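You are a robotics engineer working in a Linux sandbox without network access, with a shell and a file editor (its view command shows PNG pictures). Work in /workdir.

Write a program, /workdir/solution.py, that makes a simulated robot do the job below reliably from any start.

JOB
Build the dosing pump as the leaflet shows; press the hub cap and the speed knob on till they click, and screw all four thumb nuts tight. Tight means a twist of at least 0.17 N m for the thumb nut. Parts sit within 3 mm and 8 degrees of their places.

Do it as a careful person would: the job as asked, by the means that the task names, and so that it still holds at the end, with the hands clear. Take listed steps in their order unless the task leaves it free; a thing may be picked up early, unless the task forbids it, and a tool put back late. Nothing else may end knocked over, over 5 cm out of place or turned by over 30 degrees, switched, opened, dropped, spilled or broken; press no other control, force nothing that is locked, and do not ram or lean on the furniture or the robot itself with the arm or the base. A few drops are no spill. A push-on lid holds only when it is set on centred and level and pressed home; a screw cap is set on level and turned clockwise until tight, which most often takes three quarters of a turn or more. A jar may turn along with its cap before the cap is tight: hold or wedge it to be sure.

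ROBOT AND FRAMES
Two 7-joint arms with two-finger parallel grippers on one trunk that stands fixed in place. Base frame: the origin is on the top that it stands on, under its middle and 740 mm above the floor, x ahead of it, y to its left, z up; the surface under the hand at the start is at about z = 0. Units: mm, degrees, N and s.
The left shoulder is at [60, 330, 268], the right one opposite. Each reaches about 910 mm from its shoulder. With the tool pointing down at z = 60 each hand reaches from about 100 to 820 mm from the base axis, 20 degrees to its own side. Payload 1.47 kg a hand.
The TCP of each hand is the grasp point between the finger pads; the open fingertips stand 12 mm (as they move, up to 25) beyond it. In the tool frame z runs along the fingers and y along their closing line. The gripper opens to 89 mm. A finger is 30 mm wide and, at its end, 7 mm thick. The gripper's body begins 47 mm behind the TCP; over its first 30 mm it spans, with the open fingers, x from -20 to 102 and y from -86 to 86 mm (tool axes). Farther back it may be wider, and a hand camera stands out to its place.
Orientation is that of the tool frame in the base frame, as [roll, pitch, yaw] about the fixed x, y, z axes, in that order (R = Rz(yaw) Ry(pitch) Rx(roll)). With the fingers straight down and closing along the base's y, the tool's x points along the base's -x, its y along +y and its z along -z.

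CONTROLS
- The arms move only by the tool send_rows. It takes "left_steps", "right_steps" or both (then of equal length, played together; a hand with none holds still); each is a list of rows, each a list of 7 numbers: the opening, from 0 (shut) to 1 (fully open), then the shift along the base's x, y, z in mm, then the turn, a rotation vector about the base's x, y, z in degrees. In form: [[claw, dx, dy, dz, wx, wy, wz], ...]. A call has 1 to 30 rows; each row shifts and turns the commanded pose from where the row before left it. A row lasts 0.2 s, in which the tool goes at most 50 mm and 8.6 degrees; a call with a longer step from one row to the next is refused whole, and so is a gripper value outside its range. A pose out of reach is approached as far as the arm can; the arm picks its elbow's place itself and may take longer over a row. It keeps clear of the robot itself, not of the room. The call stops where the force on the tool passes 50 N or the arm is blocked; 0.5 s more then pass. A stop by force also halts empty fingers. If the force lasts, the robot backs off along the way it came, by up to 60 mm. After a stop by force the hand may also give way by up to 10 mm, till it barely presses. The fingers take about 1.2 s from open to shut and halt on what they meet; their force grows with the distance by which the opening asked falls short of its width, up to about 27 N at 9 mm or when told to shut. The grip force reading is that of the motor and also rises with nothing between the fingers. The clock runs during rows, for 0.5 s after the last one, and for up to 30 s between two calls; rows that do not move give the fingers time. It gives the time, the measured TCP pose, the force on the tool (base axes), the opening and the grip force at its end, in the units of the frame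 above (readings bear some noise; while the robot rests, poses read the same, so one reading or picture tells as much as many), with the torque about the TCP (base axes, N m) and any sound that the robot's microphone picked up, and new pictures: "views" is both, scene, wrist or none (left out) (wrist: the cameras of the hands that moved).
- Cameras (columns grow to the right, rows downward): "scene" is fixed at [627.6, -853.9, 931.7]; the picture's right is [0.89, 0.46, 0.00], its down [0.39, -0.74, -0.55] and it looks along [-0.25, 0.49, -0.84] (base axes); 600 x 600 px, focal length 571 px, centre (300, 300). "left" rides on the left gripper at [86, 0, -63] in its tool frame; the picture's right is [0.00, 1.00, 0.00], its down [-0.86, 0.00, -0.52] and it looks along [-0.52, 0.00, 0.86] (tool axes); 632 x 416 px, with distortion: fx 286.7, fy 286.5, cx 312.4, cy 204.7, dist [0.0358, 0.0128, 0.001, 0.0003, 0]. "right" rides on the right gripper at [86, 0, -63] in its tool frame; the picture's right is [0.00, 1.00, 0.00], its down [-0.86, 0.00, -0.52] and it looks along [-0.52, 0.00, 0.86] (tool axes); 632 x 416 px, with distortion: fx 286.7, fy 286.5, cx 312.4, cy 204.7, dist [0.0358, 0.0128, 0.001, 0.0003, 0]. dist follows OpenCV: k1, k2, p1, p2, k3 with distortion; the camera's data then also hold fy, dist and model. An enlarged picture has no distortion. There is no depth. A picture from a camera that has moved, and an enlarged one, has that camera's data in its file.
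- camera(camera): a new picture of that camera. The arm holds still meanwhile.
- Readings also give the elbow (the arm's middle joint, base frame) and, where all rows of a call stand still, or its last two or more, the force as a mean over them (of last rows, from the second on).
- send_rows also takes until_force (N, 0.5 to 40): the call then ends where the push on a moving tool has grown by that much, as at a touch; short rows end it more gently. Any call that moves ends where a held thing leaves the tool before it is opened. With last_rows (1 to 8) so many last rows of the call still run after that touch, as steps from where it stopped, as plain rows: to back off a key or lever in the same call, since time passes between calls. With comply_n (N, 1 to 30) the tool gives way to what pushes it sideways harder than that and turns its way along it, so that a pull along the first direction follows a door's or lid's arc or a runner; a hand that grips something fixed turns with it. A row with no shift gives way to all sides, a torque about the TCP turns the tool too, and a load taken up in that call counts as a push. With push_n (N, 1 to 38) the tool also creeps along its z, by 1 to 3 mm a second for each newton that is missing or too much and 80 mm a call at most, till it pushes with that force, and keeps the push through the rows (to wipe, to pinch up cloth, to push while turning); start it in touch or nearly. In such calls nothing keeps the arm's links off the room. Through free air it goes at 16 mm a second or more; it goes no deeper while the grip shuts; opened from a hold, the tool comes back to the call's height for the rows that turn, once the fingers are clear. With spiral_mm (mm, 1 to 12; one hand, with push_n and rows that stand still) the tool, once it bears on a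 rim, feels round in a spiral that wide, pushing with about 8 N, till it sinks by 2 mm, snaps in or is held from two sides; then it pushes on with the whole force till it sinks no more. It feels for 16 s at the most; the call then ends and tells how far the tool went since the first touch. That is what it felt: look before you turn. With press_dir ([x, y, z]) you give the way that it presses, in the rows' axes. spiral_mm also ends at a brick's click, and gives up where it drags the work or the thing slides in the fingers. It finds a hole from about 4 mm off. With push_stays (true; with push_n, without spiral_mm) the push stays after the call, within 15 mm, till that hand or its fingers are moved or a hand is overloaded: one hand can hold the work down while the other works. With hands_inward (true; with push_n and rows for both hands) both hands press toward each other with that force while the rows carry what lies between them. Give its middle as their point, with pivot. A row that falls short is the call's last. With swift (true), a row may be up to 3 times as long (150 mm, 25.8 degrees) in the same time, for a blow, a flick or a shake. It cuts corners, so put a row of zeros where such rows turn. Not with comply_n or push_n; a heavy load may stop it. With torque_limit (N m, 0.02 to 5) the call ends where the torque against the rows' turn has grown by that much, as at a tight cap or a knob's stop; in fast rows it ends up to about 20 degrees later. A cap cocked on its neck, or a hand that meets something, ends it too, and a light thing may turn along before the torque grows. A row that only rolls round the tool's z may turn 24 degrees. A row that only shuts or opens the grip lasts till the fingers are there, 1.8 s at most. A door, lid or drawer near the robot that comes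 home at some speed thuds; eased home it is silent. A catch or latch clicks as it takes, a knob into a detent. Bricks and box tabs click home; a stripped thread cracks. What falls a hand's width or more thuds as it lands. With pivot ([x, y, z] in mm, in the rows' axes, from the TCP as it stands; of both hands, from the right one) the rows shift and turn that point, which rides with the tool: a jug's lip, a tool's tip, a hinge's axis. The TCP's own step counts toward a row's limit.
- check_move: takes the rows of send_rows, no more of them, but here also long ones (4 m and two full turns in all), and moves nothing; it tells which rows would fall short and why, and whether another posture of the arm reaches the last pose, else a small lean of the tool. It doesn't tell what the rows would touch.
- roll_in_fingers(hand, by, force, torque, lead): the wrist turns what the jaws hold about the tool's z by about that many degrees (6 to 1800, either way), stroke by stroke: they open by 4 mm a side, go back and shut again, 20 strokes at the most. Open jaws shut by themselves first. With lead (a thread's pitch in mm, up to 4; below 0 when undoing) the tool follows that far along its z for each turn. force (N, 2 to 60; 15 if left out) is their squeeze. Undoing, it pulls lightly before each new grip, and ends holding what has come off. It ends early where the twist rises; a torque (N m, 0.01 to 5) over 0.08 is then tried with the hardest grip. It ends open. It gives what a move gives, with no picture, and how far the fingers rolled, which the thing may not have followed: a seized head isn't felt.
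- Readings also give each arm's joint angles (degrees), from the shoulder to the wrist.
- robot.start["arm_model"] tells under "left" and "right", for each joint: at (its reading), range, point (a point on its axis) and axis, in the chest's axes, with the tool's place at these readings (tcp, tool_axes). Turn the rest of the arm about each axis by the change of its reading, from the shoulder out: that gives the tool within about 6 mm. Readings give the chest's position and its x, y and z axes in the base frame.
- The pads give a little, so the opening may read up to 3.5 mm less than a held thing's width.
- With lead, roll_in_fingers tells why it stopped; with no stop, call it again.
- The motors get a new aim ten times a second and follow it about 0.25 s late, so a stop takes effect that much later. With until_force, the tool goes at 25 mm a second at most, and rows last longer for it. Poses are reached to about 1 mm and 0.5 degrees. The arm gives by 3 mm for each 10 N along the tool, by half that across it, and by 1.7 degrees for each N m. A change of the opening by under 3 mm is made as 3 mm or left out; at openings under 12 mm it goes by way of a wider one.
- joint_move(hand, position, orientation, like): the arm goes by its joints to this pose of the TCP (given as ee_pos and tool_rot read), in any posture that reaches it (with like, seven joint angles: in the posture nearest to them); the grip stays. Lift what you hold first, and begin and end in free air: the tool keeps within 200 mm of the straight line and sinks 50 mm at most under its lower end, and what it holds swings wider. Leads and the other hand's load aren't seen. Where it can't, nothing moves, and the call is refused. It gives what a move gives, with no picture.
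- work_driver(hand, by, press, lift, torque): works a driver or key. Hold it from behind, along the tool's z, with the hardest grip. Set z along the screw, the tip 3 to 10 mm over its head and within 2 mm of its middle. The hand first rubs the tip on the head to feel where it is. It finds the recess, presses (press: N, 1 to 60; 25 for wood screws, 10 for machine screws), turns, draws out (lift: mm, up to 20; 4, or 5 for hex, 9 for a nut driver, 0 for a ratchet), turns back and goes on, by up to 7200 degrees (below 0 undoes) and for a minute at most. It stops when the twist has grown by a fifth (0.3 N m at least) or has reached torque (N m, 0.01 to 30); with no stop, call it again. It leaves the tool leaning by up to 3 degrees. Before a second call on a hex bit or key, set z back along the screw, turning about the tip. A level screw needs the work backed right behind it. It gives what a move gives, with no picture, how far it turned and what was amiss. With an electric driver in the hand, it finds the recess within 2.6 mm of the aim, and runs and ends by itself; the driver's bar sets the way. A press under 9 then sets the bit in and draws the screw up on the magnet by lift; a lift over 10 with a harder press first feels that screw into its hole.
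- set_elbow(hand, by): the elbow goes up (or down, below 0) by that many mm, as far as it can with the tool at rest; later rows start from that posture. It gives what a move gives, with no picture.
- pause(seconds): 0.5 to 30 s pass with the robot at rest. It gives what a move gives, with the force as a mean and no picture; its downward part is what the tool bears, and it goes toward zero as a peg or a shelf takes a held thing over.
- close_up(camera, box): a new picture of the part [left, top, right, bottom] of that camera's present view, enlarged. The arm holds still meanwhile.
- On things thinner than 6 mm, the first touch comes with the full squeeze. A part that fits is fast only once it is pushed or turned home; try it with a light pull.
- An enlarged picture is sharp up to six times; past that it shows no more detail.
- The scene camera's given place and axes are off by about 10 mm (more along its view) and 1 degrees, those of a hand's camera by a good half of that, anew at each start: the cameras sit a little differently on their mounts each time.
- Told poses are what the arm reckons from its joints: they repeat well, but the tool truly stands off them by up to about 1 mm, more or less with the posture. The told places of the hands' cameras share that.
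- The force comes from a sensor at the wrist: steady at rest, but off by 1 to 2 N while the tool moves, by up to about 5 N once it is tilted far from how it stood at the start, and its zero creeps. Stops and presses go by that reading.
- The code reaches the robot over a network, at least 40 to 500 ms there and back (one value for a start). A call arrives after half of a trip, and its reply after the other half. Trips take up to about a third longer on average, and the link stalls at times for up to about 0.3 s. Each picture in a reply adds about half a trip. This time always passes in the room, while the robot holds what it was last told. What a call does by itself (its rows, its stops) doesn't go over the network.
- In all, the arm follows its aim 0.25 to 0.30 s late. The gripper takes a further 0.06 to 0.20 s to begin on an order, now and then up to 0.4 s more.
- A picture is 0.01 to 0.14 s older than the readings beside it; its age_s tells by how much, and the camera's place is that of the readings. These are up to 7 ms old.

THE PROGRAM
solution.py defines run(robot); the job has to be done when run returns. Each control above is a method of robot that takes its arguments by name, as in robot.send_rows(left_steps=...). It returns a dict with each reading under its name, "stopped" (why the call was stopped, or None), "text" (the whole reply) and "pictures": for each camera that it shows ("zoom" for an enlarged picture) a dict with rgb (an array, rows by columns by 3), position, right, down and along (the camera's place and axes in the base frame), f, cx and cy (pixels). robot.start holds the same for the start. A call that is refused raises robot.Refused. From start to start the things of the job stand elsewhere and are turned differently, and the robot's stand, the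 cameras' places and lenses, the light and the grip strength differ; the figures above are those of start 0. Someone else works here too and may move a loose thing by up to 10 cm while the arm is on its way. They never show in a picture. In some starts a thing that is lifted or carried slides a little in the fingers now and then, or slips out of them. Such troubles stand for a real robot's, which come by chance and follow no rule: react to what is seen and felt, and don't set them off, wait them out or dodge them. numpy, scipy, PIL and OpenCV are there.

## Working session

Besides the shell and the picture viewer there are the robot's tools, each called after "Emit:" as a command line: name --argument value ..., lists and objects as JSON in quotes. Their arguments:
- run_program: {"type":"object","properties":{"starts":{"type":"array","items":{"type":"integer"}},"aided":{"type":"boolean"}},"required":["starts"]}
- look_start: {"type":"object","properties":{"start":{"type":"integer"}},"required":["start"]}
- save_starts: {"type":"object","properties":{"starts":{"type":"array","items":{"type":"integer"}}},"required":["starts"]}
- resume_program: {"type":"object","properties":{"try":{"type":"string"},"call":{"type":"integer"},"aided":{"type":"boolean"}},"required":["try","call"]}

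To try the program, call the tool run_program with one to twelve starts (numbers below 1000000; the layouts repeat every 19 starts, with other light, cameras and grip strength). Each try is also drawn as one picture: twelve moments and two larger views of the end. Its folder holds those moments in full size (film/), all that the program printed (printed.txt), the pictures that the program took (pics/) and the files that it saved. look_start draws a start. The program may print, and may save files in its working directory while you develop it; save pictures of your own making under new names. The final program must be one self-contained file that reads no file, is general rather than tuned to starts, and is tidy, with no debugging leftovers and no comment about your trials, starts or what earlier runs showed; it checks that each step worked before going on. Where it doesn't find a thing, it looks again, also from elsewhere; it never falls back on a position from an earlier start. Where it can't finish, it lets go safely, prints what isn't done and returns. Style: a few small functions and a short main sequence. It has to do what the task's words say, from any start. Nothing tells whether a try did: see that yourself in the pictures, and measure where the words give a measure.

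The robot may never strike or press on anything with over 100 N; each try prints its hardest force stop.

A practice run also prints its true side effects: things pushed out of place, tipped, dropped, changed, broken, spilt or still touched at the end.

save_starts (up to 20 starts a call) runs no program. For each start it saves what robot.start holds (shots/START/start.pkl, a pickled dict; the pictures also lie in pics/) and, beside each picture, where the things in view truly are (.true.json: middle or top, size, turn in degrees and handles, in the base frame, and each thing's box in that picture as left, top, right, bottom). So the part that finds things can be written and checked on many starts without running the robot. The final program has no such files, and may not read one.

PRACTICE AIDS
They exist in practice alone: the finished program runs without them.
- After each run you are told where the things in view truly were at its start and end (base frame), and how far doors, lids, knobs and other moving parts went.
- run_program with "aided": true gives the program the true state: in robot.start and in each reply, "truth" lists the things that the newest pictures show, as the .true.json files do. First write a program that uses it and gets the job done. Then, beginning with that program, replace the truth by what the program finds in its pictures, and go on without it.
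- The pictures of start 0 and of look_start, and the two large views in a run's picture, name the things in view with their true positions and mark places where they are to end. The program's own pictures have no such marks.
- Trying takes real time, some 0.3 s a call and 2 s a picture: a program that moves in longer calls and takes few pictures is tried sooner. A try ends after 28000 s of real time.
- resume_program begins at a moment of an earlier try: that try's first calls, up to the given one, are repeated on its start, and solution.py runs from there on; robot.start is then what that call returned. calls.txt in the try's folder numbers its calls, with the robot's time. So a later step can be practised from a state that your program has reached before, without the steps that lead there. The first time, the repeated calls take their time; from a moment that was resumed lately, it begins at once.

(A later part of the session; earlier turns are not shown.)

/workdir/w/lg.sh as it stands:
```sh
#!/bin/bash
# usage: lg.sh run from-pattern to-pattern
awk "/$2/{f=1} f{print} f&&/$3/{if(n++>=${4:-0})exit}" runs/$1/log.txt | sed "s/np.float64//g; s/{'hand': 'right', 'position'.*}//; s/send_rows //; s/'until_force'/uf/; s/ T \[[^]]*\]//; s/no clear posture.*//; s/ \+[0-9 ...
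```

```bash
cd /workdir; for s in 135 140 127 128 130 131; do echo == $s; grep TWIST runs/039_start$s/log.txt | sed 's/np.float64//g' | cut -c1-260; done; W=230 w/lg.sh 039_start137 "STEP 15" "END" | cut -c1-330 | head -120
```

```text
== 135
[ 737  1856s 2412r] TWIST [((1.5), 0.11), ((2.5), 0.02), ((3.6), 0.07), ((4.8), 0.06), ((6.2), 0.03), ((7.4), 0.02), ((8.7), -0.02), ((9.9), -0.05), ((10.9), 0.06), ((11.8), 0.18), ((13.0), 0.27)]
[ 748  1870s 2428r] TWIST [((0.7), 0.25)]
[ 759  1883s 2445r] TWIST [((0.5), 0.29)]
[ 783  1910s 2501r] TWIST [((0.8), 0.14), ((2.1), 0.14), ((3.1), 0.11), ((4.5), 0.1), ((5.4), 0.07), ((6.8), 0.08), ((7.7), 0.06), ((9.4), 0.04), ((10.5), 0.04), ((11.8), -0.01), ((12.9), -0.02), ((14.2), -0.01), ((15.0), 0.11), ((16.3), 0.18)]
== 140
[ 989  1597s 2523r] TWIST [((1.1), 0.32)]
[1013  1617s 2561r] TWIST [((0.8), 0.12), ((2.0), 0.11), ((3.2), 0.11), ((4.2), 0.1), ((5.4), 0.04), ((7.1), 0.06), ((8.1), 0.05), ((9.2), 0.02), ((10.6), 0.01), ((11.7), -0.01), ((12.9), -0.03), ((14.1), -0.06), ((15.3), -0.04), ((16.5), 0.07)]
[1024  1626s 2574r] TWIST [((0.8), 0.36)]
[1036  1637s 2586r] TWIST [((0.6), 0.17), ((1.9), 0.22)]
== 127
[1069  1930s 2791r] TWIST [((0.8), 0.07), ((2.2), 0.06), ((3.3), 0.03), ((4.7), 0.02), ((5.9), 0.01), ((7.2), 0.01), ((8.3), -0.03), ((9.9), -0.07), ((10.5), 0.04), ((11.8), 0.12), ((12.8), 0.16), ((13.9), 0.25)]
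[1090  1952s 2832r] TWIST [((0.9), 0.02), ((2.1), 0.07), ((3.4), 0.05), ((4.6), 0.04), ((5.6), 0.02), ((6.9), 0.01), ((8.3), -0.02), ((9.4), -0.04), ((10.5), 0.08), ((11.5), 0.14), ((12.7), 0.22)]
[1111  1972s 2871r] TWIST [((1.0), 0.05), ((2.5), 0.05), ((3.5), 0.02), ((4.8), -0.04), ((6.2), -0.02), ((7.3), -0.06), ((8.6), -0.01), ((9.4), 0.08), ((10.6), 0.12), ((11.6), 0.21), ((12.7), 0.3)]
[1122  1984s 2885r] TWIST [((0.6), 0.28)]
== 128
[ 744  1624s 2300r] TWIST [((0.9), 0.06), ((1.9), 0.05), ((3.4), 0.03), ((4.7), 0.02), ((5.8), 0.02), ((7.1), -0.01), ((8.2), -0.01), ((9.5), -0.05), ((10.7), -0.08), ((12.0), -0.07), ((13.2), -0.07), ((14.1), 0.06), ((15.2), 0.14), ((16.3), 0.21)]
[ 768  1644s 2341r] TWIST [((0.7), 0.13), ((2.0), 0.1), ((3.3), 0.15), ((4.2), 0.14), ((5.8), 0.11), ((6.6), 0.1), ((8.1), 0.08), ((9.0), 0.09), ((10.6), 0.06), ((11.5), 0.07), ((12.9), 0.05), ((13.8), 0.04), ((15.5), 0.02), ((16.5), 0.01)]
[ 785  1660s 2374r] TWIST [((1.1), -0.07), ((2.4), -0.09), ((3.5), -0.08), ((4.4), 0.03), ((5.5), 0.11), ((6.7), 0.18), ((7.7), 0.3)]
[ 809  1680s 2421r] TWIST [((0.9), 0.02), ((2.0), 0.05), ((3.4), 0.03), ((4.5), 0.01), ((5.7), 0.02), ((6.9), 0.0), ((8.4), -0.01), ((9.5), -0.03), ((10.6), -0.07), ((12.1), -0.07), ((13.0), 0.01), ((14.1), 0.12), ((15.2), 0.19), ((16.3), 0.23)]
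== 130
[ 738  1818s 2384r] TWIST [((0.9), 0.28)]
[ 755  1837s 2422r] TWIST [((1.1), -0.06), ((2.1), 0.03), ((3.3), 0.14), ((4.2), 0.15), ((5.5), 0.19), ((6.7), 0.18), ((7.9), 0.26)]
[ 766  1850s 2440r] TWIST [((0.9), 0.22)]
[ 777  1863s 2459r] TWIST [((0.6), 0.23)]
== 131
[ 942  2027s 2691r] TWIST [((0.9), 0.0), ((2.6), 0.04), ((3.6), 0.04), ((4.7), 0.0), ((5.7), -0.01), ((7.0), 0.0), ((8.4), -0.03), ((9.5), -0.04), ((10.7), -0.14), ((11.9), -0.11), ((12.9), 0.04), ((14.3), 0.15), ((15.3), 0.24)]
[ 955  2039s 2708r] TWIST [((0.9), 0.08), ((2.0), 0.18), ((3.3), 0.22)]
[ 972  2056s 2732r] TWIST [((1.1), -0.08), ((2.2), -0.08), ((3.3), -0.07), ((4.2), 0.03), ((5.3), 0.12), ((6.2), 0.19), ((7.6), 0.28)]
[ 985  2069s 2753r] TWIST [((0.6), 0.2), ((2.1), 0.2), ((3.3), 0.24)]
[ 618  1200s] === STEP 15 thumb nut
[ 621  1201s] direct thumb nut (694.1,-602.1,-0.5 y-0.3 l0.0) ('pick', '(694.1,-602.1,29.5 roll158 tilt-0.0 wr690)', 'turn', 105)
[ 625  1208s]   travel -> (694.0,-601.6,86.5 roll158 tilt-0.2 wr691) [-16.  55. -14.  58.  12.  68.  17.]
[ 626  1208s]   fit#262 NUT (694.1,-602.0,-0.5 y134.6 l0.0) d=[-0.    0.16  0.  ] t=[ 0.    0.   -0.07] share=0.68 spread=0.67 len=207
[ 628  1214s]   n=7 {uf: 6} [ 693.1 -601.9   28.1] w 31.6 F [ 0.2 -0.2  0.7] 
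[ 628  1214s]   feel left 1.7 off goal [-1.02  0.05 -1.39] [0.14 0.28 0.05]
[ 630  1217s] taken w 24.8 hold [ 0.05  0.   29.3 ] nominal [ 0.    0.   29.99]
[ 632  1223s]   travel -> (226.5,-412.3,211.5 roll166 tilt-0.2 wr187) [-14. -65. -10. 164.  -9.  81.  24.]
[ 633  1223s]   fit#263 LANDMARKS (237.5,-357.3,-0.2 y34.8 l0.0) d=[ 0.35 -0.54  0.13] t=[0. 0. 0.] share=0.62 spread=0.61 len=252
[ 634  1223s]   fit#264 guide15 (237.7,-357.7,-0.2 y34.8 l0.0) d=[ 0.13 -0.37 -0.01] t=[0. 0. 0.] share=0.68 spread=0.58 len=45
[ 635  1223s]   fit#265 NUT (227.0,-412.4,182.7 y139.7 l0.6) d=[ 0.56 -0.19  0.48] t=[ 0.24  0.25 -0.02] share=0.83 spread=0.79 len=146
[ 635  1223s] hold [ 0.56 -0.22 28.82] axis [  0.35   0.02 -57.3 ] w 24.8
[ 635  1223s] aim (226.9,-413.0,151.6 roll166 tilt0.3 wr185)
[ 637  1228s]   n=9 {uf: 6} [ 226.7 -412.9  163. ] w 24.8 F [ 0.3 -0.3  0.4] 
[ 637  1228s]   feel left 0.4 off goal [-0.22  0.13 11.36] [-0.04 -0.08 -0.06]
[ 638  1230s]   n=4 {uf: 6} [ 226.8 -412.9  157.2] w 24.8 F [0.2 0.  0.3] stopped in row 4 TOUCH
[ 638  1230s]   feel left 2.3 off goal [-0.12  0.13  5.56] [-0.03 -0.06 -0.05]
[ 641  1233s]   fit#266 NUT (227.5,-413.4,129.1 y34.9 l0.1) d=[ 0.02 -0.46  0.02] t=[-0.1  -0.06  0.11] share=0.63 spread=0.60 len=209
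[ 645  1237s]   travel -> (227.2,-414.0,190.1 roll131 tilt-0.0 wr188) [-25. -64.  -2. 168.  -2.  76.  50.]
[ 646  1237s]   fit#267 LANDMARKS (237.5,-357.3,-0.4 y34.7 l0.0) d=[-0.04 -0.01 -0.2 ] t=[ 0.    0.   -0.03] share=0.67 spread=0.66 len=141
[ 647  1237s]   fit#268 NUT (227.5,-413.5,128.9 y34.9 l0.1) d=[ 0.02 -0.02 -0.01] t=[ 0.   -0.    0.01] share=0.73 spread=0.70 len=187
[ 648  1239s]   n=6 {uf: 6} [ 227.4 -414.1  159.8] w 30.4 F [ 0.1 -0.4  0.8] 
[ 648  1239s]   feel left 0.7 off goal [ 0.48 -1.07  8.16] [-0.05  0.19  0.  ]
[ 649  1301s]   roll_in_fingers n=0 {'hand': 'right', 'by': 1800, 'force': 20, 'torque': 0.24, 'lead': 1} [ 227.6 -413.1  157.4] w 35.2 F [ 0.2 -0.3  0.5] J [-54. -70.  26. 172.  26.  76. 136.] fingers rolled: 1010.0 | strokes: 7
[ 650  1364s]   roll_in_fingers n=0 {'hand': 'right', 'by': 1800, 'force': 20, 'torque': 0.24, 'lead': 1} [ 227.5 -412.8  155.4] w 35.2 F [ 0.4 -0.3  1. ] J [-51. -69.  25. 173.  24.  75. 139.] fingers rolled: 900.0 | strokes: 6
[ 651  1402s]   roll_in_fingers n=0 {'hand': 'right', 'by': (1445.060531460747), 'force': 20, 'torque': 0.24, 'lead': 1} [ 227.  -412.8  154.3] w 35.2 F [ 0.3 -0.5  0.7] J [-11. -67. -16. 174. -16.  72.  36.] fingers rolled: 256.0
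[ 653  1404s]   fit#269 NUT (227.6,-413.4,123.3 y35.0 l0.1) d=[0.18 0.07 0.63] t=[ 0.06 -0.07  0.13] share=0.62 spread=0.60 len=208
[ 656  1410s]   joint_move n=0  [ 438.7 -509.4  339.3] w 35.5 F [ 0.5 -0.5  0.8] J [-24. -12.  -1. 111.  -0.  81.   0.] 
[ 656  1410s] CHECKPOINT 16 call 656
[ 656  1410s] === STEP 16 thumb nut
[ 659  1412s] direct thumb nut (502.6,-431.7,-0.5 y0.2 l0.0) ('pick', '(506.2,-435.2,29.5 roll148 tilt-0.0 wr458)', 'turn', 135)
[ 662  1417s]   travel -> (507.1,-434.7,89.9 roll149 tilt-0.2 wr460) [-18.  10.   5. 130.  -1.  41.  32.]
[ 663  1417s]   fit#270 NUT (502.6,-431.6,-0.5 y135.3 l0.0) d=[-0.03  0.05  0.  ] t=[0.   0.   0.16] share=0.60 spread=0.59 len=206
[ 665  1421s]   n=7 {uf: 6} [ 506.5 -435.8   29.6] w 31.3 F [ 0.7 -0.7  1. ] 
[ 665  1421s]   feel left 0.8 off goal [ 0.33 -0.67  0.11] [ 0.07  0.07 -0.03]
[ 667  1424s] taken w 23.1 hold [-5.71  0.   30.2 ] nominal [-5.    0.   29.99]
[ 669  1430s]   travel -> (187.6,-348.7,212.2 roll178 tilt0.1 wr128) [ -9. -83.   1. 169.   1.  94.   1.]
[ 670  1430s]   fit#271 LANDMARKS (237.7,-357.4,-0.3 y35.0 l0.0) d=[0.09 0.05 0.06] t=[0.   0.   0.27] share=0.44 spread=0.38 len=70
[ 671  1430s]   fit#272 guide16 (237.4,-357.4,-0.4 y34.7 l0.0) d=[-0.09 -0.14  0.  ] t=[ 0.  0. -0.] share=0.58 spread=0.50 len=45
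[ 672  1430s]   fit#273 NUT (182.5,-347.9,182.4 y169.7 l0.2) d=[ 0.45 -0.19  0.43] t=[-0.06 -0.09 -0.01] share=0.71 spread=0.66 len=121
[ 672  1430s] hold [-5.21  0.11 29.77] axis [ -0.1   -0.04 -57.3 ] w 23.1
[ 672  1430s] aim (186.9,-348.2,152.4 roll178 tilt-0.1 wr129)
[ 674  1434s]   n=9 {uf: 6} [ 187.  -348.7  163.5] w 23.1 F [ 0.  -0.1  0.7] 
[ 674  1434s]   feel left 0.4 off goal [ 0.06 -0.49 11.1 ] [-0.21 -0.16 -0.1 ]
[ 675  1436s]   n=4 {uf: 6} [ 186.7 -348.3  158.3] w 23.1 F [ 0.3 -0.1  1. ] stopped in row 4 TOUCH
[ 675  1436s]   feel left 2.6 off goal [-0.24 -0.09  5.9 ] [-0.01  0.16 -0.08]
[ 678  1439s]   fit#274 NUT (181.8,-347.6,129.2 y34.7 l0.2) d=[-0.03 -0.37  0.23] t=[ 0.02 -0.15 -0.03] share=0.66 spread=0.64 len=206
[ 682  1444s]   travel -> (182.2,-347.6,189.6 roll233 tilt-0.1 wr124) [ 10. -88. -12. 173. -12.  96. -37.]
[ 683  1444s]   fit#275 LANDMARKS (236.8,-357.2,-0.4 y34.7 l0.0) d=[-0.68  0.05 -0.05] t=[ 0.    0.   -0.07] share=0.77 spread=0.69 len=46
[ 684  1444s]   fit#276 NUT (181.6,-347.1,129.0 y34.6 l0.2) d=[ 0.42  0.32 -0.07] t=[0.   0.   0.01] share=0.81 spread=0.79 len=187
[ 685  1446s]   n=6 {uf: 6} [ 181.2 -347.8  159.6] w 29.2 F [-0.1 -0.4  0.8] 
[ 685  1446s]   feel left 0.7 off goal [-5.74  0.41  7.2 ] [-0.07  0.07  0.3 ]
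[ 686  1449s]   roll_in_fingers n=0 {'hand': 'right', 'by': 1800, 'force': 20, 'torque': 0.24, 'lead': 1} [ 180.9 -347.5  159.7] w 24.5 F [ 0.3 -0.6  0.9] J [  8. -92. -14. 178. -14.  94. -38.] fingers rolled: 0.0 | strokes: 0 | s
[ 687  1451s]   roll_in_fingers n=0 {'hand': 'right', 'by': 1800, 'force': 20, 'torque': 0.24, 'lead': 1} [ 180.9 -347.5  159.7] w 24.5 F [ 0.3 -0.5  1. ] J [  8. -92. -14. 178. -14.  94. -38.] fingers rolled: 0.0 | strokes: 0 | s
[ 688  1453s]   roll_in_fingers n=0 {'hand': 'right', 'by': 1800, 'force': 20, 'torque': 0.24, 'lead': 1} [ 180.9 -347.5  159.7] w 24.5 F [ 0.3 -0.6  1. ] J [  8. -92. -14. 178. -14.  94. -38.] fingers rolled: 0.0 | strokes: 0 | s
[ 689  1456s]   roll_in_fingers n=0 {'hand': 'right', 'by': 1800, 'force': 20, 'torque': 0.24, 'lead': 1} [ 180.9 -347.5  159.7] w 24.5 F [ 0.3 -0.5  0.8] J [  8. -92. -14. 178. -14.  94. -38.] fingers rolled: 0.0 | strokes: 0 | s
[ 690  1458s]   roll_in_fingers n=0 {'hand': 'right', 'by': 1800, 'force': 20, 'torque': 0.24, 'lead': 1} [ 180.9 -347.5  159.7] w 24.5 F [ 0.3 -0.5  1. ] J [  8. -92. -14. 178. -14.  94. -38.] fingers rolled: 0.0 | strokes: 0 | s
[ 691  1460s]   roll_in_fingers n=0 {'hand': 'right', 'by': 1800, 'force': 20, 'torque': 0.24, 'lead': 1} [ 180.9 -347.5  159.7] w 24.5 F [ 0.4 -0.6  0.9] J [  8. -92. -14. 178. -14.  94. -38.] fingers rolled: 0.0 | strokes: 0 | s
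[ 692  1462s]   roll_in_fingers n=0 {'hand': 'right', 'by': 1800, 'force': 20, 'torque': 0.24, 'lead': 1} [ 180.9 -347.5  159.7] w 24.5 F [ 0.3 -0.5  0.9] J [  8. -92. -14. 178. -14.  94. -38.] fingers rolled: 0.0 | strokes: 0 | s
[ 693  1465s]   roll_in_fingers n=0 {'hand': 'right', 'by': 1800, 'force': 20, 'torque': 0.24, 'lead': 1} [ 180.9 -347.5  159.7] w 24.5 F [ 0.3 -0.5  0.9] J [  8. -92. -14. 178. -14.  94. -38.] fingers rolled: 0.0 | strokes: 0 | s
[ 694  1467s]   roll_in_fingers n=0 {'hand': 'right', 'by': 1800, 'force': 20, 'torque': 0.24, 'lead': 1} [ 180.9 -347.5  159.7] w 24.5 F [ 0.4 -0.5  1. ] J [  8. -92. -14. 178. -14.  94. -38.] fingers rolled: 0.0 | strokes: 0 | s
[ 695  1469s]   roll_in_fingers n=0 {'hand': 'right', 'by': 1800, 'force': 20, 'torque': 0.24, 'lead': 1} [ 180.9 -347.5  159.7] w 24.5 F [ 0.2 -0.5  0.9] J [  8. -92. -14. 178. -14.  94. -38.] fingers rolled: 0.0 | strokes: 0 | s
[ 696  1471s]   roll_in_fingers n=0 {'hand': 'right', 'by': 1800, 'force': 20, 'torque': 0.24, 'lead': 1} [ 180.9 -347.5  159.7] w 24.5 F [ 0.3 -0.4  0.9] J [  8. -92. -14. 178. -14.  94. -38.] fingers rolled: 0.0 | strokes: 0 | s
[ 697  1474s]   roll_in_fingers n=0 {'hand': 'right', 'by': 1800, 'force': 20, 'torque': 0.24, 'lead': 1} [ 180.9 -347.5  159.7] w 24.5 F [ 0.2 -0.5  0.9] J [  8. -92. -14. 178. -14.  94. -38.] fingers rolled: 0.0 | strokes: 0 | s
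[ 698  1476s]   roll_in_fingers n=0 {'hand': 'right', 'by': 1800, 'force': 20, 'torque': 0.24, 'lead': 1} [ 180.9 -347.5  159.7] w 24.5 F [ 0.3 -0.4  1. ] J [  8. -92. -14. 178. -14.  94. -38.] fingers rolled: 0.0 | strokes: 0 | s
[ 699  1478s]   roll_in_fingers n=0 {'hand': 'right', 'by': 1800, 'force': 20, 'torque': 0.24, 'lead': 1} [ 180.9 -347.5  159.7] w 24.5 F [ 0.2 -0.5  0.8] J [  8. -92. -14. 178. -14.  94. -38.] fingers rolled: 0.0 | strokes: 0 | s
[ 700  1480s]   roll_in_fingers n=0 {'hand': 'right', 'by': (1750.2288171779442), 'force': 20, 'torque': 0.24, 'lead': 1} [ 180.9 -347.5  159.7] w 24.5 F [ 0.2 -0.4  0.8] J [  8. -92. -14. 178. -14.  94. -38.] fingers rolled: 0.0 
[ 701  1482s]   roll_in_fingers n=0 {'hand': 'right', 'by': (1630.2288171779442), 'force': 20, 'torque': 0.24, 'lead': 1} [ 180.9 -347.5  159.7] w 24.5 F [ 0.2 -0.5  0.9] J [  8. -92. -14. 178. -14.  94. -38.] fingers rolled: 0.0 
[ 702  1485s]   roll_in_fingers n=0 {'hand': 'right', 'by': (1510.2288171779442), 'force': 20, 'torque': 0.24, 'lead': 1} [ 180.9 -347.5  159.7] w 24.5 F [ 0.2 -0.4  0.9] J [  8. -92. -14. 178. -14.  94. -38.] fingers rolled: 0.0 
[ 703  1487s]   roll_in_fingers n=0 {'hand': 'right', 'by': (1390.2288171779442), 'force': 20, 'torque': 0.24, 'lead': 1} [ 180.9 -347.5  159.7] w 24.5 F [ 0.1 -0.3  0.8] J [  8. -92. -14. 178. -14.  94. -38.] fingers rolled: 0.0 
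[ 704  1489s]   roll_in_fingers n=0 {'hand': 'right', 'by': (1270.2288171779442), 'force': 20, 'torque': 0.24, 'lead': 1} [ 180.9 -347.5  159.7] w 24.5 F [ 0.1 -0.5  0.8] J [  8. -92. -14. 178. -14.  94. -38.] fingers rolled: 0.0 
[ 705  1491s]   roll_in_fingers n=0 {'hand': 'right', 'by': (1150.2288171779442), 'force': 20, 'torque': 0.24, 'lead': 1} [ 180.9 -347.5  159.7] w 24.5 F [ 0.  -0.5  0.9] J [  8. -92. -13. 178. -14.  94. -38.] fingers rolled: 0.0 
[ 706  1494s]   roll_in_fingers n=0 {'hand': 'right', 'by': (1030.2288171779442), 'force': 20, 'torque': 0.24, 'lead': 1} [ 180.9 -347.5  159.7] w 24.5 F [ 0.1 -0.4  0.8] J [  8. -92. -13. 178. -14.  94. -38.] fingers rolled: 0.0 
[ 707  1496s]   roll_in_fingers n=0 {'hand': 'right', 'by': (910.2288171779442), 'force': 20, 'torque': 0.24, 'lead': 1} [ 180.9 -347.5  159.7] w 24.5 F [ 0.1 -0.4  0.8] J [  8. -92. -13. 178. -14.  94. -38.] fingers rolled: 0.0 |
[ 708  1498s]   roll_in_fingers n=0 {'hand': 'right', 'by': (790.2288171779442), 'force': 20, 'torque': 0.24, 'lead': 1} [ 180.9 -347.5  159.7] w 24.5 F [ 0.2 -0.4  0.8] J [  8. -92. -13. 178. -14.  94. -38.] fingers rolled: 0.0 |
[ 709  1500s]   roll_in_fingers n=0 {'hand': 'right', 'by': (670.2288171779442), 'force': 20, 'torque': 0.24, 'lead': 1} [ 180.9 -347.5  159.7] w 24.5 F [ 0.1 -0.4  0.8] J [  8. -92. -13. 178. -14.  94. -38.] fingers rolled: 0.0 |
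[ 710  1502s]   roll_in_fingers n=0 {'hand': 'right', 'by': (550.2288171779442), 'force': 20, 'torque': 0.24, 'lead': 1} [ 180.9 -347.5  159.7] w 24.5 F [ 0.1 -0.3  0.8] J [  8. -92. -13. 178. -14.  94. -38.] fingers rolled: 0.0 |
[ 711  1505s]   roll_in_fingers n=0 {'hand': 'right', 'by': (430.22881717794417), 'force': 20, 'torque': 0.24, 'lead': 1} [ 180.9 -347.5  159.7] w 24.5 F [ 0.1 -0.5  0.9] J [  8. -92. -13. 178. -14.  94. -38.] fingers rolled: 0.0 
[ 712  1507s]   roll_in_fingers n=0 {'hand': 'right', 'by': (310.22881717794417), 'force': 20, 'torque': 0.24, 'lead': 1} [ 180.9 -347.5  159.7] w 24.5 F [ 0.1 -0.5  0.8] J [  8. -92. -13. 178. -14.  94. -38.] fingers rolled: 0.0 
[ 713  1509s]   roll_in_fingers n=0 {'hand': 'right', 'by': (190.22881717794417), 'force': 20, 'torque': 0.24, 'lead': 1} [ 180.9 -347.5  159.7] w 24.5 F [ 0.  -0.3  0.7] J [  8. -92. -13. 178. -14.  94. -38.] fingers rolled: 0.0 
[ 714  1511s]   roll_in_fingers n=0 {'hand': 'right', 'by': (70.22881717794417), 'force': 20, 'torque': 0.24, 'lead': 1} [ 180.9 -347.5  159.7] w 24.5 F [ 0.1 -0.4  0.8] J [  8. -92. -13. 178. -14.  94. -38.] fingers rolled: 0.0 |
[ 716  1514s]   fit#277 NUT (180.9,-347.7,128.1 y34.6 l0.3) d=[-0.21 -0.25  5.53] t=[-0.28  0.27 -0.02] share=0.77 spread=0.75 len=208
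[ 718  1518s]   travel -> (191.0,-371.1,201.3 roll151 tilt-20.1 wr217) [-32. -59.  -4. 163.   8.  92.  34.]
[ 719  1518s]   fit#278 NUT (181.3,-347.3,122.3 y34.7 l0.3) d=[ 0.22  0.18 -0.26] t=[-0.33  0.07  0.03] share=0.19 spread=0.19 len=170
[ 721  1525s]   travel -> (197.1,-327.1,200.8 roll209 tilt-20.1 wr217) [ 16. -58.   3. 163.  -8.  92. -33.]
[ 722  1525s]   fit#279 NUT (181.1,-347.6,122.6 y34.6 l0.4) d=[-0.05 -0.14  0.03] t=[ 0.2  -0.24 -0.06] share=0.22 spread=0.22 len=172
[ 725  1533s]   joint_move n=0  [ 446.6 -166.8  340.1] w 24.5 F [ 0.3 -0.3  0.6] J [ 23. -11.  -0. 111.   0.  81.   0.] 
Trying again, since the thumb nut does not come tight.
[ 729  1537s]   joint_move n=0  [ 446.4 -167.2  339.6] w 24.5 F [-0.4 -0.7  0.5] J [ 23. -11.  -0. 111.   0.  81.  -0.] 
[ 733  1542s]   travel -> (181.2,-347.3,183.2 roll188 tilt0.2 wr121) [-16. -88.   5. 174.   5.  94. -15.]
[ 734  1542s]   fit#280 LANDMARKS (236.8,-357.2,-0.4 y34.7 l0.0) d=[0. 0. 0.] t=[0. 0. 0.] share=0.00 spread=0.00 len=0
[ 735  1542s]   fit#281 NUT (180.7,-347.4,122.6 y34.6 l0.2) d=[-0.39  0.    0.  ] t=[ 0.    0.   -0.01] share=0.19 spread=0.16 len=187
[ 737  1546s]   travel -> (261.4,-339.8,329.4 roll180 tilt-0.3 wr203) [-19. -56.   9. 142.   7.  94. -10.]
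[ 738  1546s]   fit#282 MOTOR (238.8,-357.6,0.5 y35.0 l0.0) d=[-3.3  14.39  0.96] t=[ 0.    0.   30.38] share=0.41 spread=0.42 len=1259
Trying again, since the pump is not where it was.
[ 742  1554s]   joint_move n=0  [ 479.7 -350.8  340.4] w 31.3 F [ 0.1 -0.5  0.7] J [ -3. -12.   0. 111.   0.  80.   0.] 
[ 746  1559s]   travel -> (182.5,-348.2,183.6 roll189 tilt-0.1 wr124) [-14. -87.   4. 174.   4.  93. -14.]
[ 747  1559s]   fit#283 LANDMARKS (238.8,-357.6,0.5 y35.0 l0.0) d=[0. 0. 0.] t=[0. 0. 0.] share=0.00 spread=0.00 len=0
[ 748  1559s]   fit#284 NUT (184.6,-347.6,123.5 y35.0 l0.2) d=[ 1.52  0.55 -0.05] t=[-0.  0. -0.] share=0.28 spread=0.28 len=188
[ 750  1563s]   travel -> (263.4,-339.5,329.8 roll180 tilt-0.2 wr205) [-16. -55.   7. 141.   6.  94.  -9.]
[ 751  1563s]   fit#285 MOTOR (238.7,-357.9,0.9 y35.1 l0.0) d=[-5.46 14.33  0.39] t=[ 0.    0.   30.05] share=0.41 spread=0.42 len=1264
Trying again, since the pump is not where it was.
[ 755  1571s]   joint_move n=0  [ 479.7 -349.1  340.3] w 31.3 F [ 0.3 -0.3  0.6] J [ -3. -11.   0. 110.   0.  81.  -0.] 
[ 757  1573s]   travel -> (605.4,-550.5,286.1 roll180 tilt24.8 wr462) [-13.   4. -10. 112.   1.  40.  -1.]
[ 760  1576s]   travel -> (646.0,-381.1,285.6 roll180 tilt25.1 wr461) [ -4.   4.  -1. 112.  -0.  39.   0.]
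[ 763  1579s]   travel -> (415.2,-459.1,335.5 roll180 tilt25.1 wr251) [-13. -40.  -6. 142.  -6.  52.   5.]
[ 766  1581s]   travel -> (395.2,-271.1,341.0 roll179 tilt20.1 wr237) [  5. -44.   4. 142.   3.  62.  -3.]
[ 769  1584s]   travel -> (286.5,-103.3,310.8 roll180 tilt20.1 wr217) [ 27. -50.  13. 149.  14.  62. -12.]
[ 772  1586s]   travel -> (177.1,-10.3,290.5 roll180 tilt19.9 wr238) [ 42. -48.  22. 149.  23.  58. -19.]
[ 775  1589s]   travel -> (72.4,-151.2,302.6 roll151 tilt10.4 wr129) [ 50. -79.  17. 153.  19.  94.  -7.]
[ 778  1599s]   travel -> (513.1,-639.0,121.4 roll180 tilt0.1 wr548) [-21.  22. -14. 107.   7.  52.  -5.]
[ 779  1599s]   fit#286 NUT (511.0,-639.7,-0.5 y-0.2 l0.0) d=[-0.95 -0.7   0.  ] t=[ 0.   0.  -0.2] share=0.62 spread=0.61 len=210
[ 779  1599s]   fit#287 ROLLER (505.6,-650.5,8.5 y159.2 l90.0) d=[-2.87 -2.19 -1.  ] t=[ 21.28 115.94 115.94] share=0.30 spread=0.25 len=146
[ 779  1599s]   fit#288 ROLLER (509.3,-648.7,15.8 y170.4 l114.3) d=[-0.85 -0.76  0.44] t=[-46.83  -0.32   9.48] share=0.34 spread=0.31 len=160
[ 779  1599s]   fit#289 NUT (511.1,-639.7,-0.5 y-0.4 l0.0) d=[ 0. -0.  0.] t=[ 0.   0.  -0.2] share=0.62 spread=0.61 len=210
[ 779  1599s]   fit#290 ROLLER (509.5,-648.5,16.3 y171.6 l117.4) d=[ 0.01 -0.01  0.03] t=[-2.96  0.8   0.89] share=0.34 spread=0.30 len=161
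[ 779  1599s] noted thumb nut (511.1,-639.7,-0.5 y-0.4 l0.0)
[ 779  1599s] examine thumb nut [ 512.   -639.     -0.55] -> ('thumb nut', array([ 511.05, -639.7 ,    7.5 ]), '(511.1,-639.7,-0.5 y-0.4 l0.0)')
[ 781  1607s]   travel -> (610.8,-622.7,137.7 roll180 tilt-0.2 wr625) [-20.  35. -11.  83.   7.  62.  -4.]
[ 782  1607s]   fit#291 KNOB (616.9,-620.1,25.5 y-47.2 l90.0) d=[ 0.32 -3.21  5.  ] t=[ 84.41 -36.87 -36.87] share=0.19 spread=0.22 len=159
```

```bash
cd /workdir; grep -n "roll_in_fingers" runs/039_start137/log.txt | sed 's/np.float64//g; s/.*F \[/F [/' | sed -n '1,9p' | cut -c1-600; for s in 135 140 127 128 130 131; do grep "roll_in_fingers" runs/039_start$s/log.txt | sed 's/np.float64//g; s/roll_in_fingers.*lead.: 1}//; s/F \[[^]]*\] T/T/' | cut -c1-250 | grep -v "by 1800" | awk '{print}' | tail -8; echo; done
```

```text
F [ 0.2 -0.4  0.7] T [0.04 0.02 0.01] J [-24. -72.  32. 171.  31.  78. 120.] fingers rolled: 1040.0 | strokes: 7
F [ 0.1 -0.2  0.3] T [ 0.03 -0.01  0.  ] J [-24. -72.  32. 172.  32.  78. 121.] fingers rolled: 900.0 | strokes: 6
F [0.7 0.  0.2] T [-0.01  0.09  0.  ] J [ 13. -64.  -4. 174.  -4.  69. -10.] fingers rolled: 246.0 | strokes: 4 | stopped: the twist at the wrist rose to the torque asked for
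F [ 0.2 -0.3  0.5] T [0.05 0.02 0.  ] J [-54. -70.  26. 172.  26.  76. 136.] fingers rolled: 1010.0 | strokes: 7
F [ 0.4 -0.3  1. ] T [0.03 0.05 0.  ] J [-51. -69.  25. 173.  24.  75. 139.] fingers rolled: 900.0 | strokes: 6
F [ 0.3 -0.5  0.7] T [0.07 0.03 0.01] J [-11. -67. -16. 174. -16.  72.  36.] fingers rolled: 256.0 | strokes: 4 | stopped: the twist at the wrist rose to the torque asked for
F [ 0.3 -0.6  0.9] T [ 0.1   0.04 -0.01] J [  8. -92. -14. 178. -14.  94. -38.] fingers rolled: 0.0 | strokes: 0 | stopped: the wrist has no room to roll
F [ 0.3 -0.5  1. ] T [ 0.09  0.04 -0.01] J [  8. -92. -14. 178. -14.  94. -38.] fingers rolled: 0.0 | strokes: 0 | stopped: the wrist has no room to roll
F [ 0.3 -0.6  1. ] T [ 0.11  0.04 -0.01] J [  8. -92. -14. 178. -14.  94. -38.] fingers rolled: 0.0 | strokes: 0 | stopped: the wrist has no room to roll
[ 601  1314s 1676r]    [ 299.9 -318.6  155.4] w 37.3 T [ 0.03 -0.19  0.01] J [-35. -55.  37. 165.  33.  67. 161.] head pan, tilt: [-23.5, 58.4] | fingers rolled: 900.0 | strokes: 6
[ 602  1339s 1719r]    [ 300.  -317.8  155. ] w 35.6 T [ 0.06 -0.16  0.01] J [-22. -50.  25. 166.  22.  62. 111.] head pan, tilt: [-23.5, 58.4] | fingers rolled: 147.0 | strokes: 3 | stopped: the twist at the wrist rose to the torque asked for
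[ 637  1458s 1863r]    [ 357.6 -373.3  157.8] w 37.3 T [ 0.08 -0.14  0.02] J [-63. -46.  52. 153.  39.  65. 176.] head pan, tilt: [-23.5, 58.4] | fingers rolled: 1040.0 | strokes: 7
[ 638  1518s 1967r]    [ 357.7 -373.8  155.1] w 35.2 T [ 0.04 -0.17  0.02] J [-64. -46.  53. 154.  40.  65. 175.] head pan, tilt: [-23.5, 58.4] | fingers rolled: 900.0 | strokes: 6
[ 639  1554s 2024r]    [ 357.5 -373.8  154.5] w 35.6 T [ 0.01 -0.11  0.03] J [-30. -30.  22. 156.  14.  53.  56.] head pan, tilt: [-23.5, 58.4] | fingers rolled: 272.0 | strokes: 4 | stopped: the twist at the wrist rose to the torque asked for
[ 674  1666s 2151r]    [ 244.2 -376.2  157.2] w 38.0 T [ 0.01 -0.17  0.03] J [-43. -68.  28. 171.  27.  76. 127.] head pan, tilt: [-23.5, 58.4] | fingers rolled: 1020.0 | strokes: 7
[ 675  1728s 2245r]    [ 245.  -375.9  154.2] w 37.5 T [ 0.02 -0.16  0.02] J [-44. -68.  30. 171.  29.  76. 136.] head pan, tilt: [-23.5, 58.4] | fingers rolled: 910.0 | strokes: 6
[ 676  1764s 2303r]    [ 244.3 -375.6  153.6] w 37.5 T [ 0.02 -0.19  0.02] J [-15. -62.   1. 173.   1.  69.  31.] head pan, tilt: [-23.5, 58.4] | fingers rolled: 272.0 | strokes: 4 | stopped: the twist at the wrist rose to the torque asked for

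[ 705  1041s 1657r]    [ 466.2 -313.5  154.4] w 35.4 T [ 0.01 -0.07  0.01] J [ -8.  -6.  10. 136.   1.  50. 157.] fingers rolled: 900.0 | strokes: 6
[ 706  1076s 1715r]    [ 467.  -313.4  153.5] w 35.4 T [ 0.02 -0.05  0.01] J [  2.  -6.   0. 136.  -0.  50. -24.] fingers rolled: 221.0 | strokes: 4 | stopped: the twist at the wrist rose to the torque asked for
[ 795  1182s 1904r]    [ 414.3 -374.3  157.9] w 37.1 T [ 0.02 -0.01  0.01] J [-65. -28.  55. 144.  28.  56. 175.] fingers rolled: 1120.0 | strokes: 7
[ 796  1242s 2010r]    [ 414.8 -374.6  155.2] w 35.7 T [ 0.09 -0.03  0.  ] J [-64. -28.  55. 145.  29.  55. 175.] fingers rolled: 900.0 | strokes: 6
[ 797  1267s 2052r]    [ 414.8 -374.1  154.8] w 35.7 T [0.1  0.   0.01] J [-52. -22.  43. 146.  20.  52. 135.] fingers rolled: 147.0 | strokes: 3 | stopped: the twist at the wrist rose to the torque asked for
[ 908  1406s 2253r]    [ 406.  -261.1  156.8] w 37.1 T [0.12 0.04 0.  ] J [-57. -39.  63. 144.  40.  62. 175.] fingers rolled: 1110.0 | strokes: 7
[ 909  1466s 2347r]    [ 405.8 -261.   154. ] w 35.4 T [0.11 0.01 0.01] J [-44. -29.  54. 146.  28.  55. 176.] fingers rolled: 890.0 | strokes: 6
[ 910  1498s 2407r]    [ 405.9 -261.2  153.5] w 35.4 T [0.1  0.04 0.01] J [-12. -18.  23. 148.   9.  50.  29.] fingers rolled: 183.0 | strokes: 4 | stopped: the twist at the wrist rose to the torque asked for

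[ 777  1344s 1896r]    [ 243.4 -274.1  154.2] w 37.4 T [-0.05  0.03  0.  ] J [-18. -70.  34. 171.  32.  78. 123.] fingers rolled: 900.0 | strokes: 6
[ 778  1379s 1954r]    [ 243.7 -274.2  153.1] w 37.4 T [-0.02  0.02 -0.01] J [ 17. -61.   1. 173.   0.  68.  -0.] fingers rolled: 247.0 | strokes: 4 | stopped: the twist at the wrist rose to the torque asked for
[ 867  1494s 2136r]    [ 300.  -216.8  156.8] w 37.4 T [-0.03  0.02  0.  ] J [-20. -51.  45. 160.  36.  66. 171.] fingers rolled: 1090.0 | strokes: 7
[ 868  1556s 2228r]    [ 300.2 -216.6  154.8] w 38.1 T [-0.03  0.02 -0.01] J [-21. -51.  45. 160.  36.  66. 171.] fingers rolled: 900.0 | strokes: 6
[ 869  1582s 2275r]    [ 299.8 -216.3  154.6] w 36.4 T [-0.02  0.05 -0.01] J [-12. -46.  37. 161.  28.  62. 133.] fingers rolled: 148.0 | strokes: 3 | stopped: the twist at the wrist rose to the torque asked for
[1005  1762s 2539r]    [ 299.8 -329.9  158. ] w 36.4 T [-0.03  0.01 -0.01] J [-40. -56.  39. 164.  34.  69. 166.] fingers rolled: 1080.0 | strokes: 7
[1006  1832s 2659r]    [ 300.1 -330.3  154.3] w 35.7 T [0.03 0.   0.  ] J [-38. -54.  37. 164.  32.  68. 167.] fingers rolled: 1080.0 | strokes: 7
[1007  1852s 2691r]    [ 300.5 -330.5  154.2] w 35.7 T [ 0.04 -0.01  0.  ] J [ -4. -44.   4. 166.   3.  59.  30.] fingers rolled: 11.0 | strokes: 2 | stopped: the twist at the wrist rose to the torque asked for

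[ 585  1114s 1588r]    [ 244.4 -284.6  155.7] w 35.6 T [ 0.   -0.01  0.  ] J [-20. -72.  33. 171.  32.  78. 121.] head pan, tilt: [-24.9, 59.9] | fingers rolled: 1080.0 | strokes: 7
[ 586  1134s 1615r]    [ 244.4 -284.5  155.2] w 35.6 T [-0.01 -0.06  0.  ] J [ 19. -62.  -5. 173.  -5.  69. -17.] head pan, tilt: [-24.9, 59.9] | fingers rolled: 1.0 | strokes: 2 | stopped: the twist at the wrist rose to the torque asked for
[ 622  1238s 1748r]    [ 304.9 -231.8  158.7] w 35.6 T [ 0.02 -0.13  0.  ] J [-22. -50.  42. 160.  34.  66. 168.] head pan, tilt: [-24.9, 59.9] | fingers rolled: 1090.0 | strokes: 7
[ 623  1298s 1852r]    [ 304.9 -231.8  155.7] w 35.6 T [ 0.01 -0.06 -0.01] J [-22. -49.  42. 160.  35.  66. 168.] head pan, tilt: [-24.9, 59.9] | fingers rolled: 900.0 | strokes: 6
[ 624  1330s 1904r]    [ 304.8 -232.   154.7] w 35.6 T [ 0.02 -0.11 -0.01] J [ 10. -38.  12. 162.   9.  56.  35.] head pan, tilt: [-24.9, 59.9] | fingers rolled: 183.0 | strokes: 4 | stopped: the twist at the wrist rose to the torque asked for
[ 659  1431s 2040r]    [ 297.1 -345.   159. ] w 35.6 T [ 0.01 -0.12 -0.01] J [-60. -70.  50. 162.  47.  83. 175.] head pan, tilt: [-24.9, 59.9] | fingers rolled: 1090.0 | strokes: 7
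[ 660  1492s 2131r]    [ 297.  -344.1  157.3] w 35.6 T [ 0.02 -0.15 -0.02] J [-61. -70.  50. 162.  48.  83. 176.] head pan, tilt: [-24.9, 59.9] | fingers rolled: 900.0 | strokes: 6
[ 661  1524s 2178r]    [ 297.4 -345.1  156.6] w 35.6 T [ 0.03 -0.18 -0.01] J [-24. -48.  19. 166.  18.  62.  42.] head pan, tilt: [-24.9, 59.9] | fingers rolled: 183.0 | strokes: 4 | stopped: the twist at the wrist rose to the torque asked for

[ 588  1263s 1653r]    [ 289.6 -436.9  156.4] w 35.5 T [ 0.    0.13 -0.02] J [-88. -71.  54. 159.  52.  84. 176.] fingers rolled: 900.0 | strokes: 6
[ 589  1298s 1710r]    [ 289.1 -436.2  155.1] w 35.5 T [-0.01  0.16 -0.01] J [-44. -43.  19. 164.  16.  59.  25.] fingers rolled: 219.0 | strokes: 4 | stopped: the twist at the wrist rose to the torque asked for
[ 624  1407s 1841r]    [ 230.8 -382.   158.8] w 38.1 T [ 0.    0.13 -0.02] J [-40. -70.  22. 173.  21.  77.  94.] fingers rolled: 1000.0 | strokes: 7
[ 625  1469s 1945r]    [ 230.8 -382.   156.1] w 38.1 T [-0.02  0.15 -0.01] J [-44. -74.  27. 173.  26.  79. 120.] fingers rolled: 930.0 | strokes: 6
[ 626  1506s 2009r]    [ 230.6 -381.6  154.7] w 37.6 T [-0.04  0.19 -0.01] J [-17. -68.   0. 175.   0.  72.  26.] fingers rolled: 270.0 | strokes: 4 | stopped: the twist at the wrist rose to the torque asked for
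[ 661  1617s 2137r]    [ 343.7 -377.8  157.6] w 37.2 T [-0.06  0.14 -0.02] J [-60. -47.  48. 156.  37.  64. 175.] fingers rolled: 1130.0 | strokes: 7
[ 662  1678s 2235r]    [ 344.2 -377.8  155. ] w 35.2 T [-0.02  0.12 -0.01] J [-61. -47.  49. 156.  38.  65. 175.] fingers rolled: 900.0 | strokes: 6
[ 663  1703s 2278r]    [ 343.6 -377.7  154.3] w 35.5 T [-0.07  0.11 -0.01] J [-48. -40.  38. 158.  27.  58. 133.] fingers rolled: 145.0 | strokes: 3 | stopped: the twist at the wrist rose to the torque asked for

[ 777  1478s 1932r]    [ 263.5 -286.4  155.4] w 35.2 T [-0.04 -0.05  0.01] J [-25. -67.  37. 169.  34.  75. 143.] head pan, tilt: [-39.9, 54.0] | fingers rolled: 910.0 | strokes: 6
[ 778  1510s 1991r]    [ 263.2 -286.4  154.7] w 35.6 T [-0.04 -0.01  0.02] J [  4. -57.   9. 171.   8.  65.  37.] head pan, tilt: [-39.9, 54.0] | fingers rolled: 212.0 | strokes: 4 | stopped: the twist at the wrist rose to the torque asked for
[ 814  1614s 2119r]    [ 319.1 -229.6  157.3] w 37.6 T [-0.03 -0.04  0.01] J [-22. -45.  42. 158.  33.  63. 169.] head pan, tilt: [-39.9, 54.0] | fingers rolled: 1090.0 | strokes: 7
[ 815  1676s 2210r]    [ 319.4 -229.7  154.5] w 37.2 T [-0.08 -0.02  0.01] J [-22. -46.  42. 159.  34.  62. 169.] head pan, tilt: [-39.9, 54.0] | fingers rolled: 900.0 | strokes: 6
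[ 816  1709s 2265r]    [ 319.2 -229.5  154.2] w 35.6 T [-0.08 -0.01  0.01] J [ 12. -35.  10. 160.   7.  54.  23.] head pan, tilt: [-39.9, 54.0] | fingers rolled: 182.0 | strokes: 4 | stopped: the twist at the wrist rose to the torque asked for
[ 852  1812s 2410r]    [ 321.  -342.2  157.6] w 37.2 T [0.   0.01 0.01] J [-63. -66.  54. 158.  49.  79. 175.] head pan, tilt: [-39.9, 54.0] | fingers rolled: 1090.0 | strokes: 7
[ 853  1872s 2511r]    [ 320.5 -342.3  155.8] w 35.6 T [-0.02  0.01  0.01] J [-63. -66.  54. 159.  49.  79. 175.] head pan, tilt: [-39.9, 54.0] | fingers rolled: 900.0 | strokes: 6
[ 854  1907s 2565r]    [ 321.2 -342.2  154.9] w 35.6 T [ 0.   -0.04  0.01] J [-19. -40.  16. 163.  13.  57.  16.] head pan, tilt: [-39.9, 54.0] | fingers rolled: 219.0 | strokes: 4 | stopped: the twist at the wrist rose to the torque asked for
```

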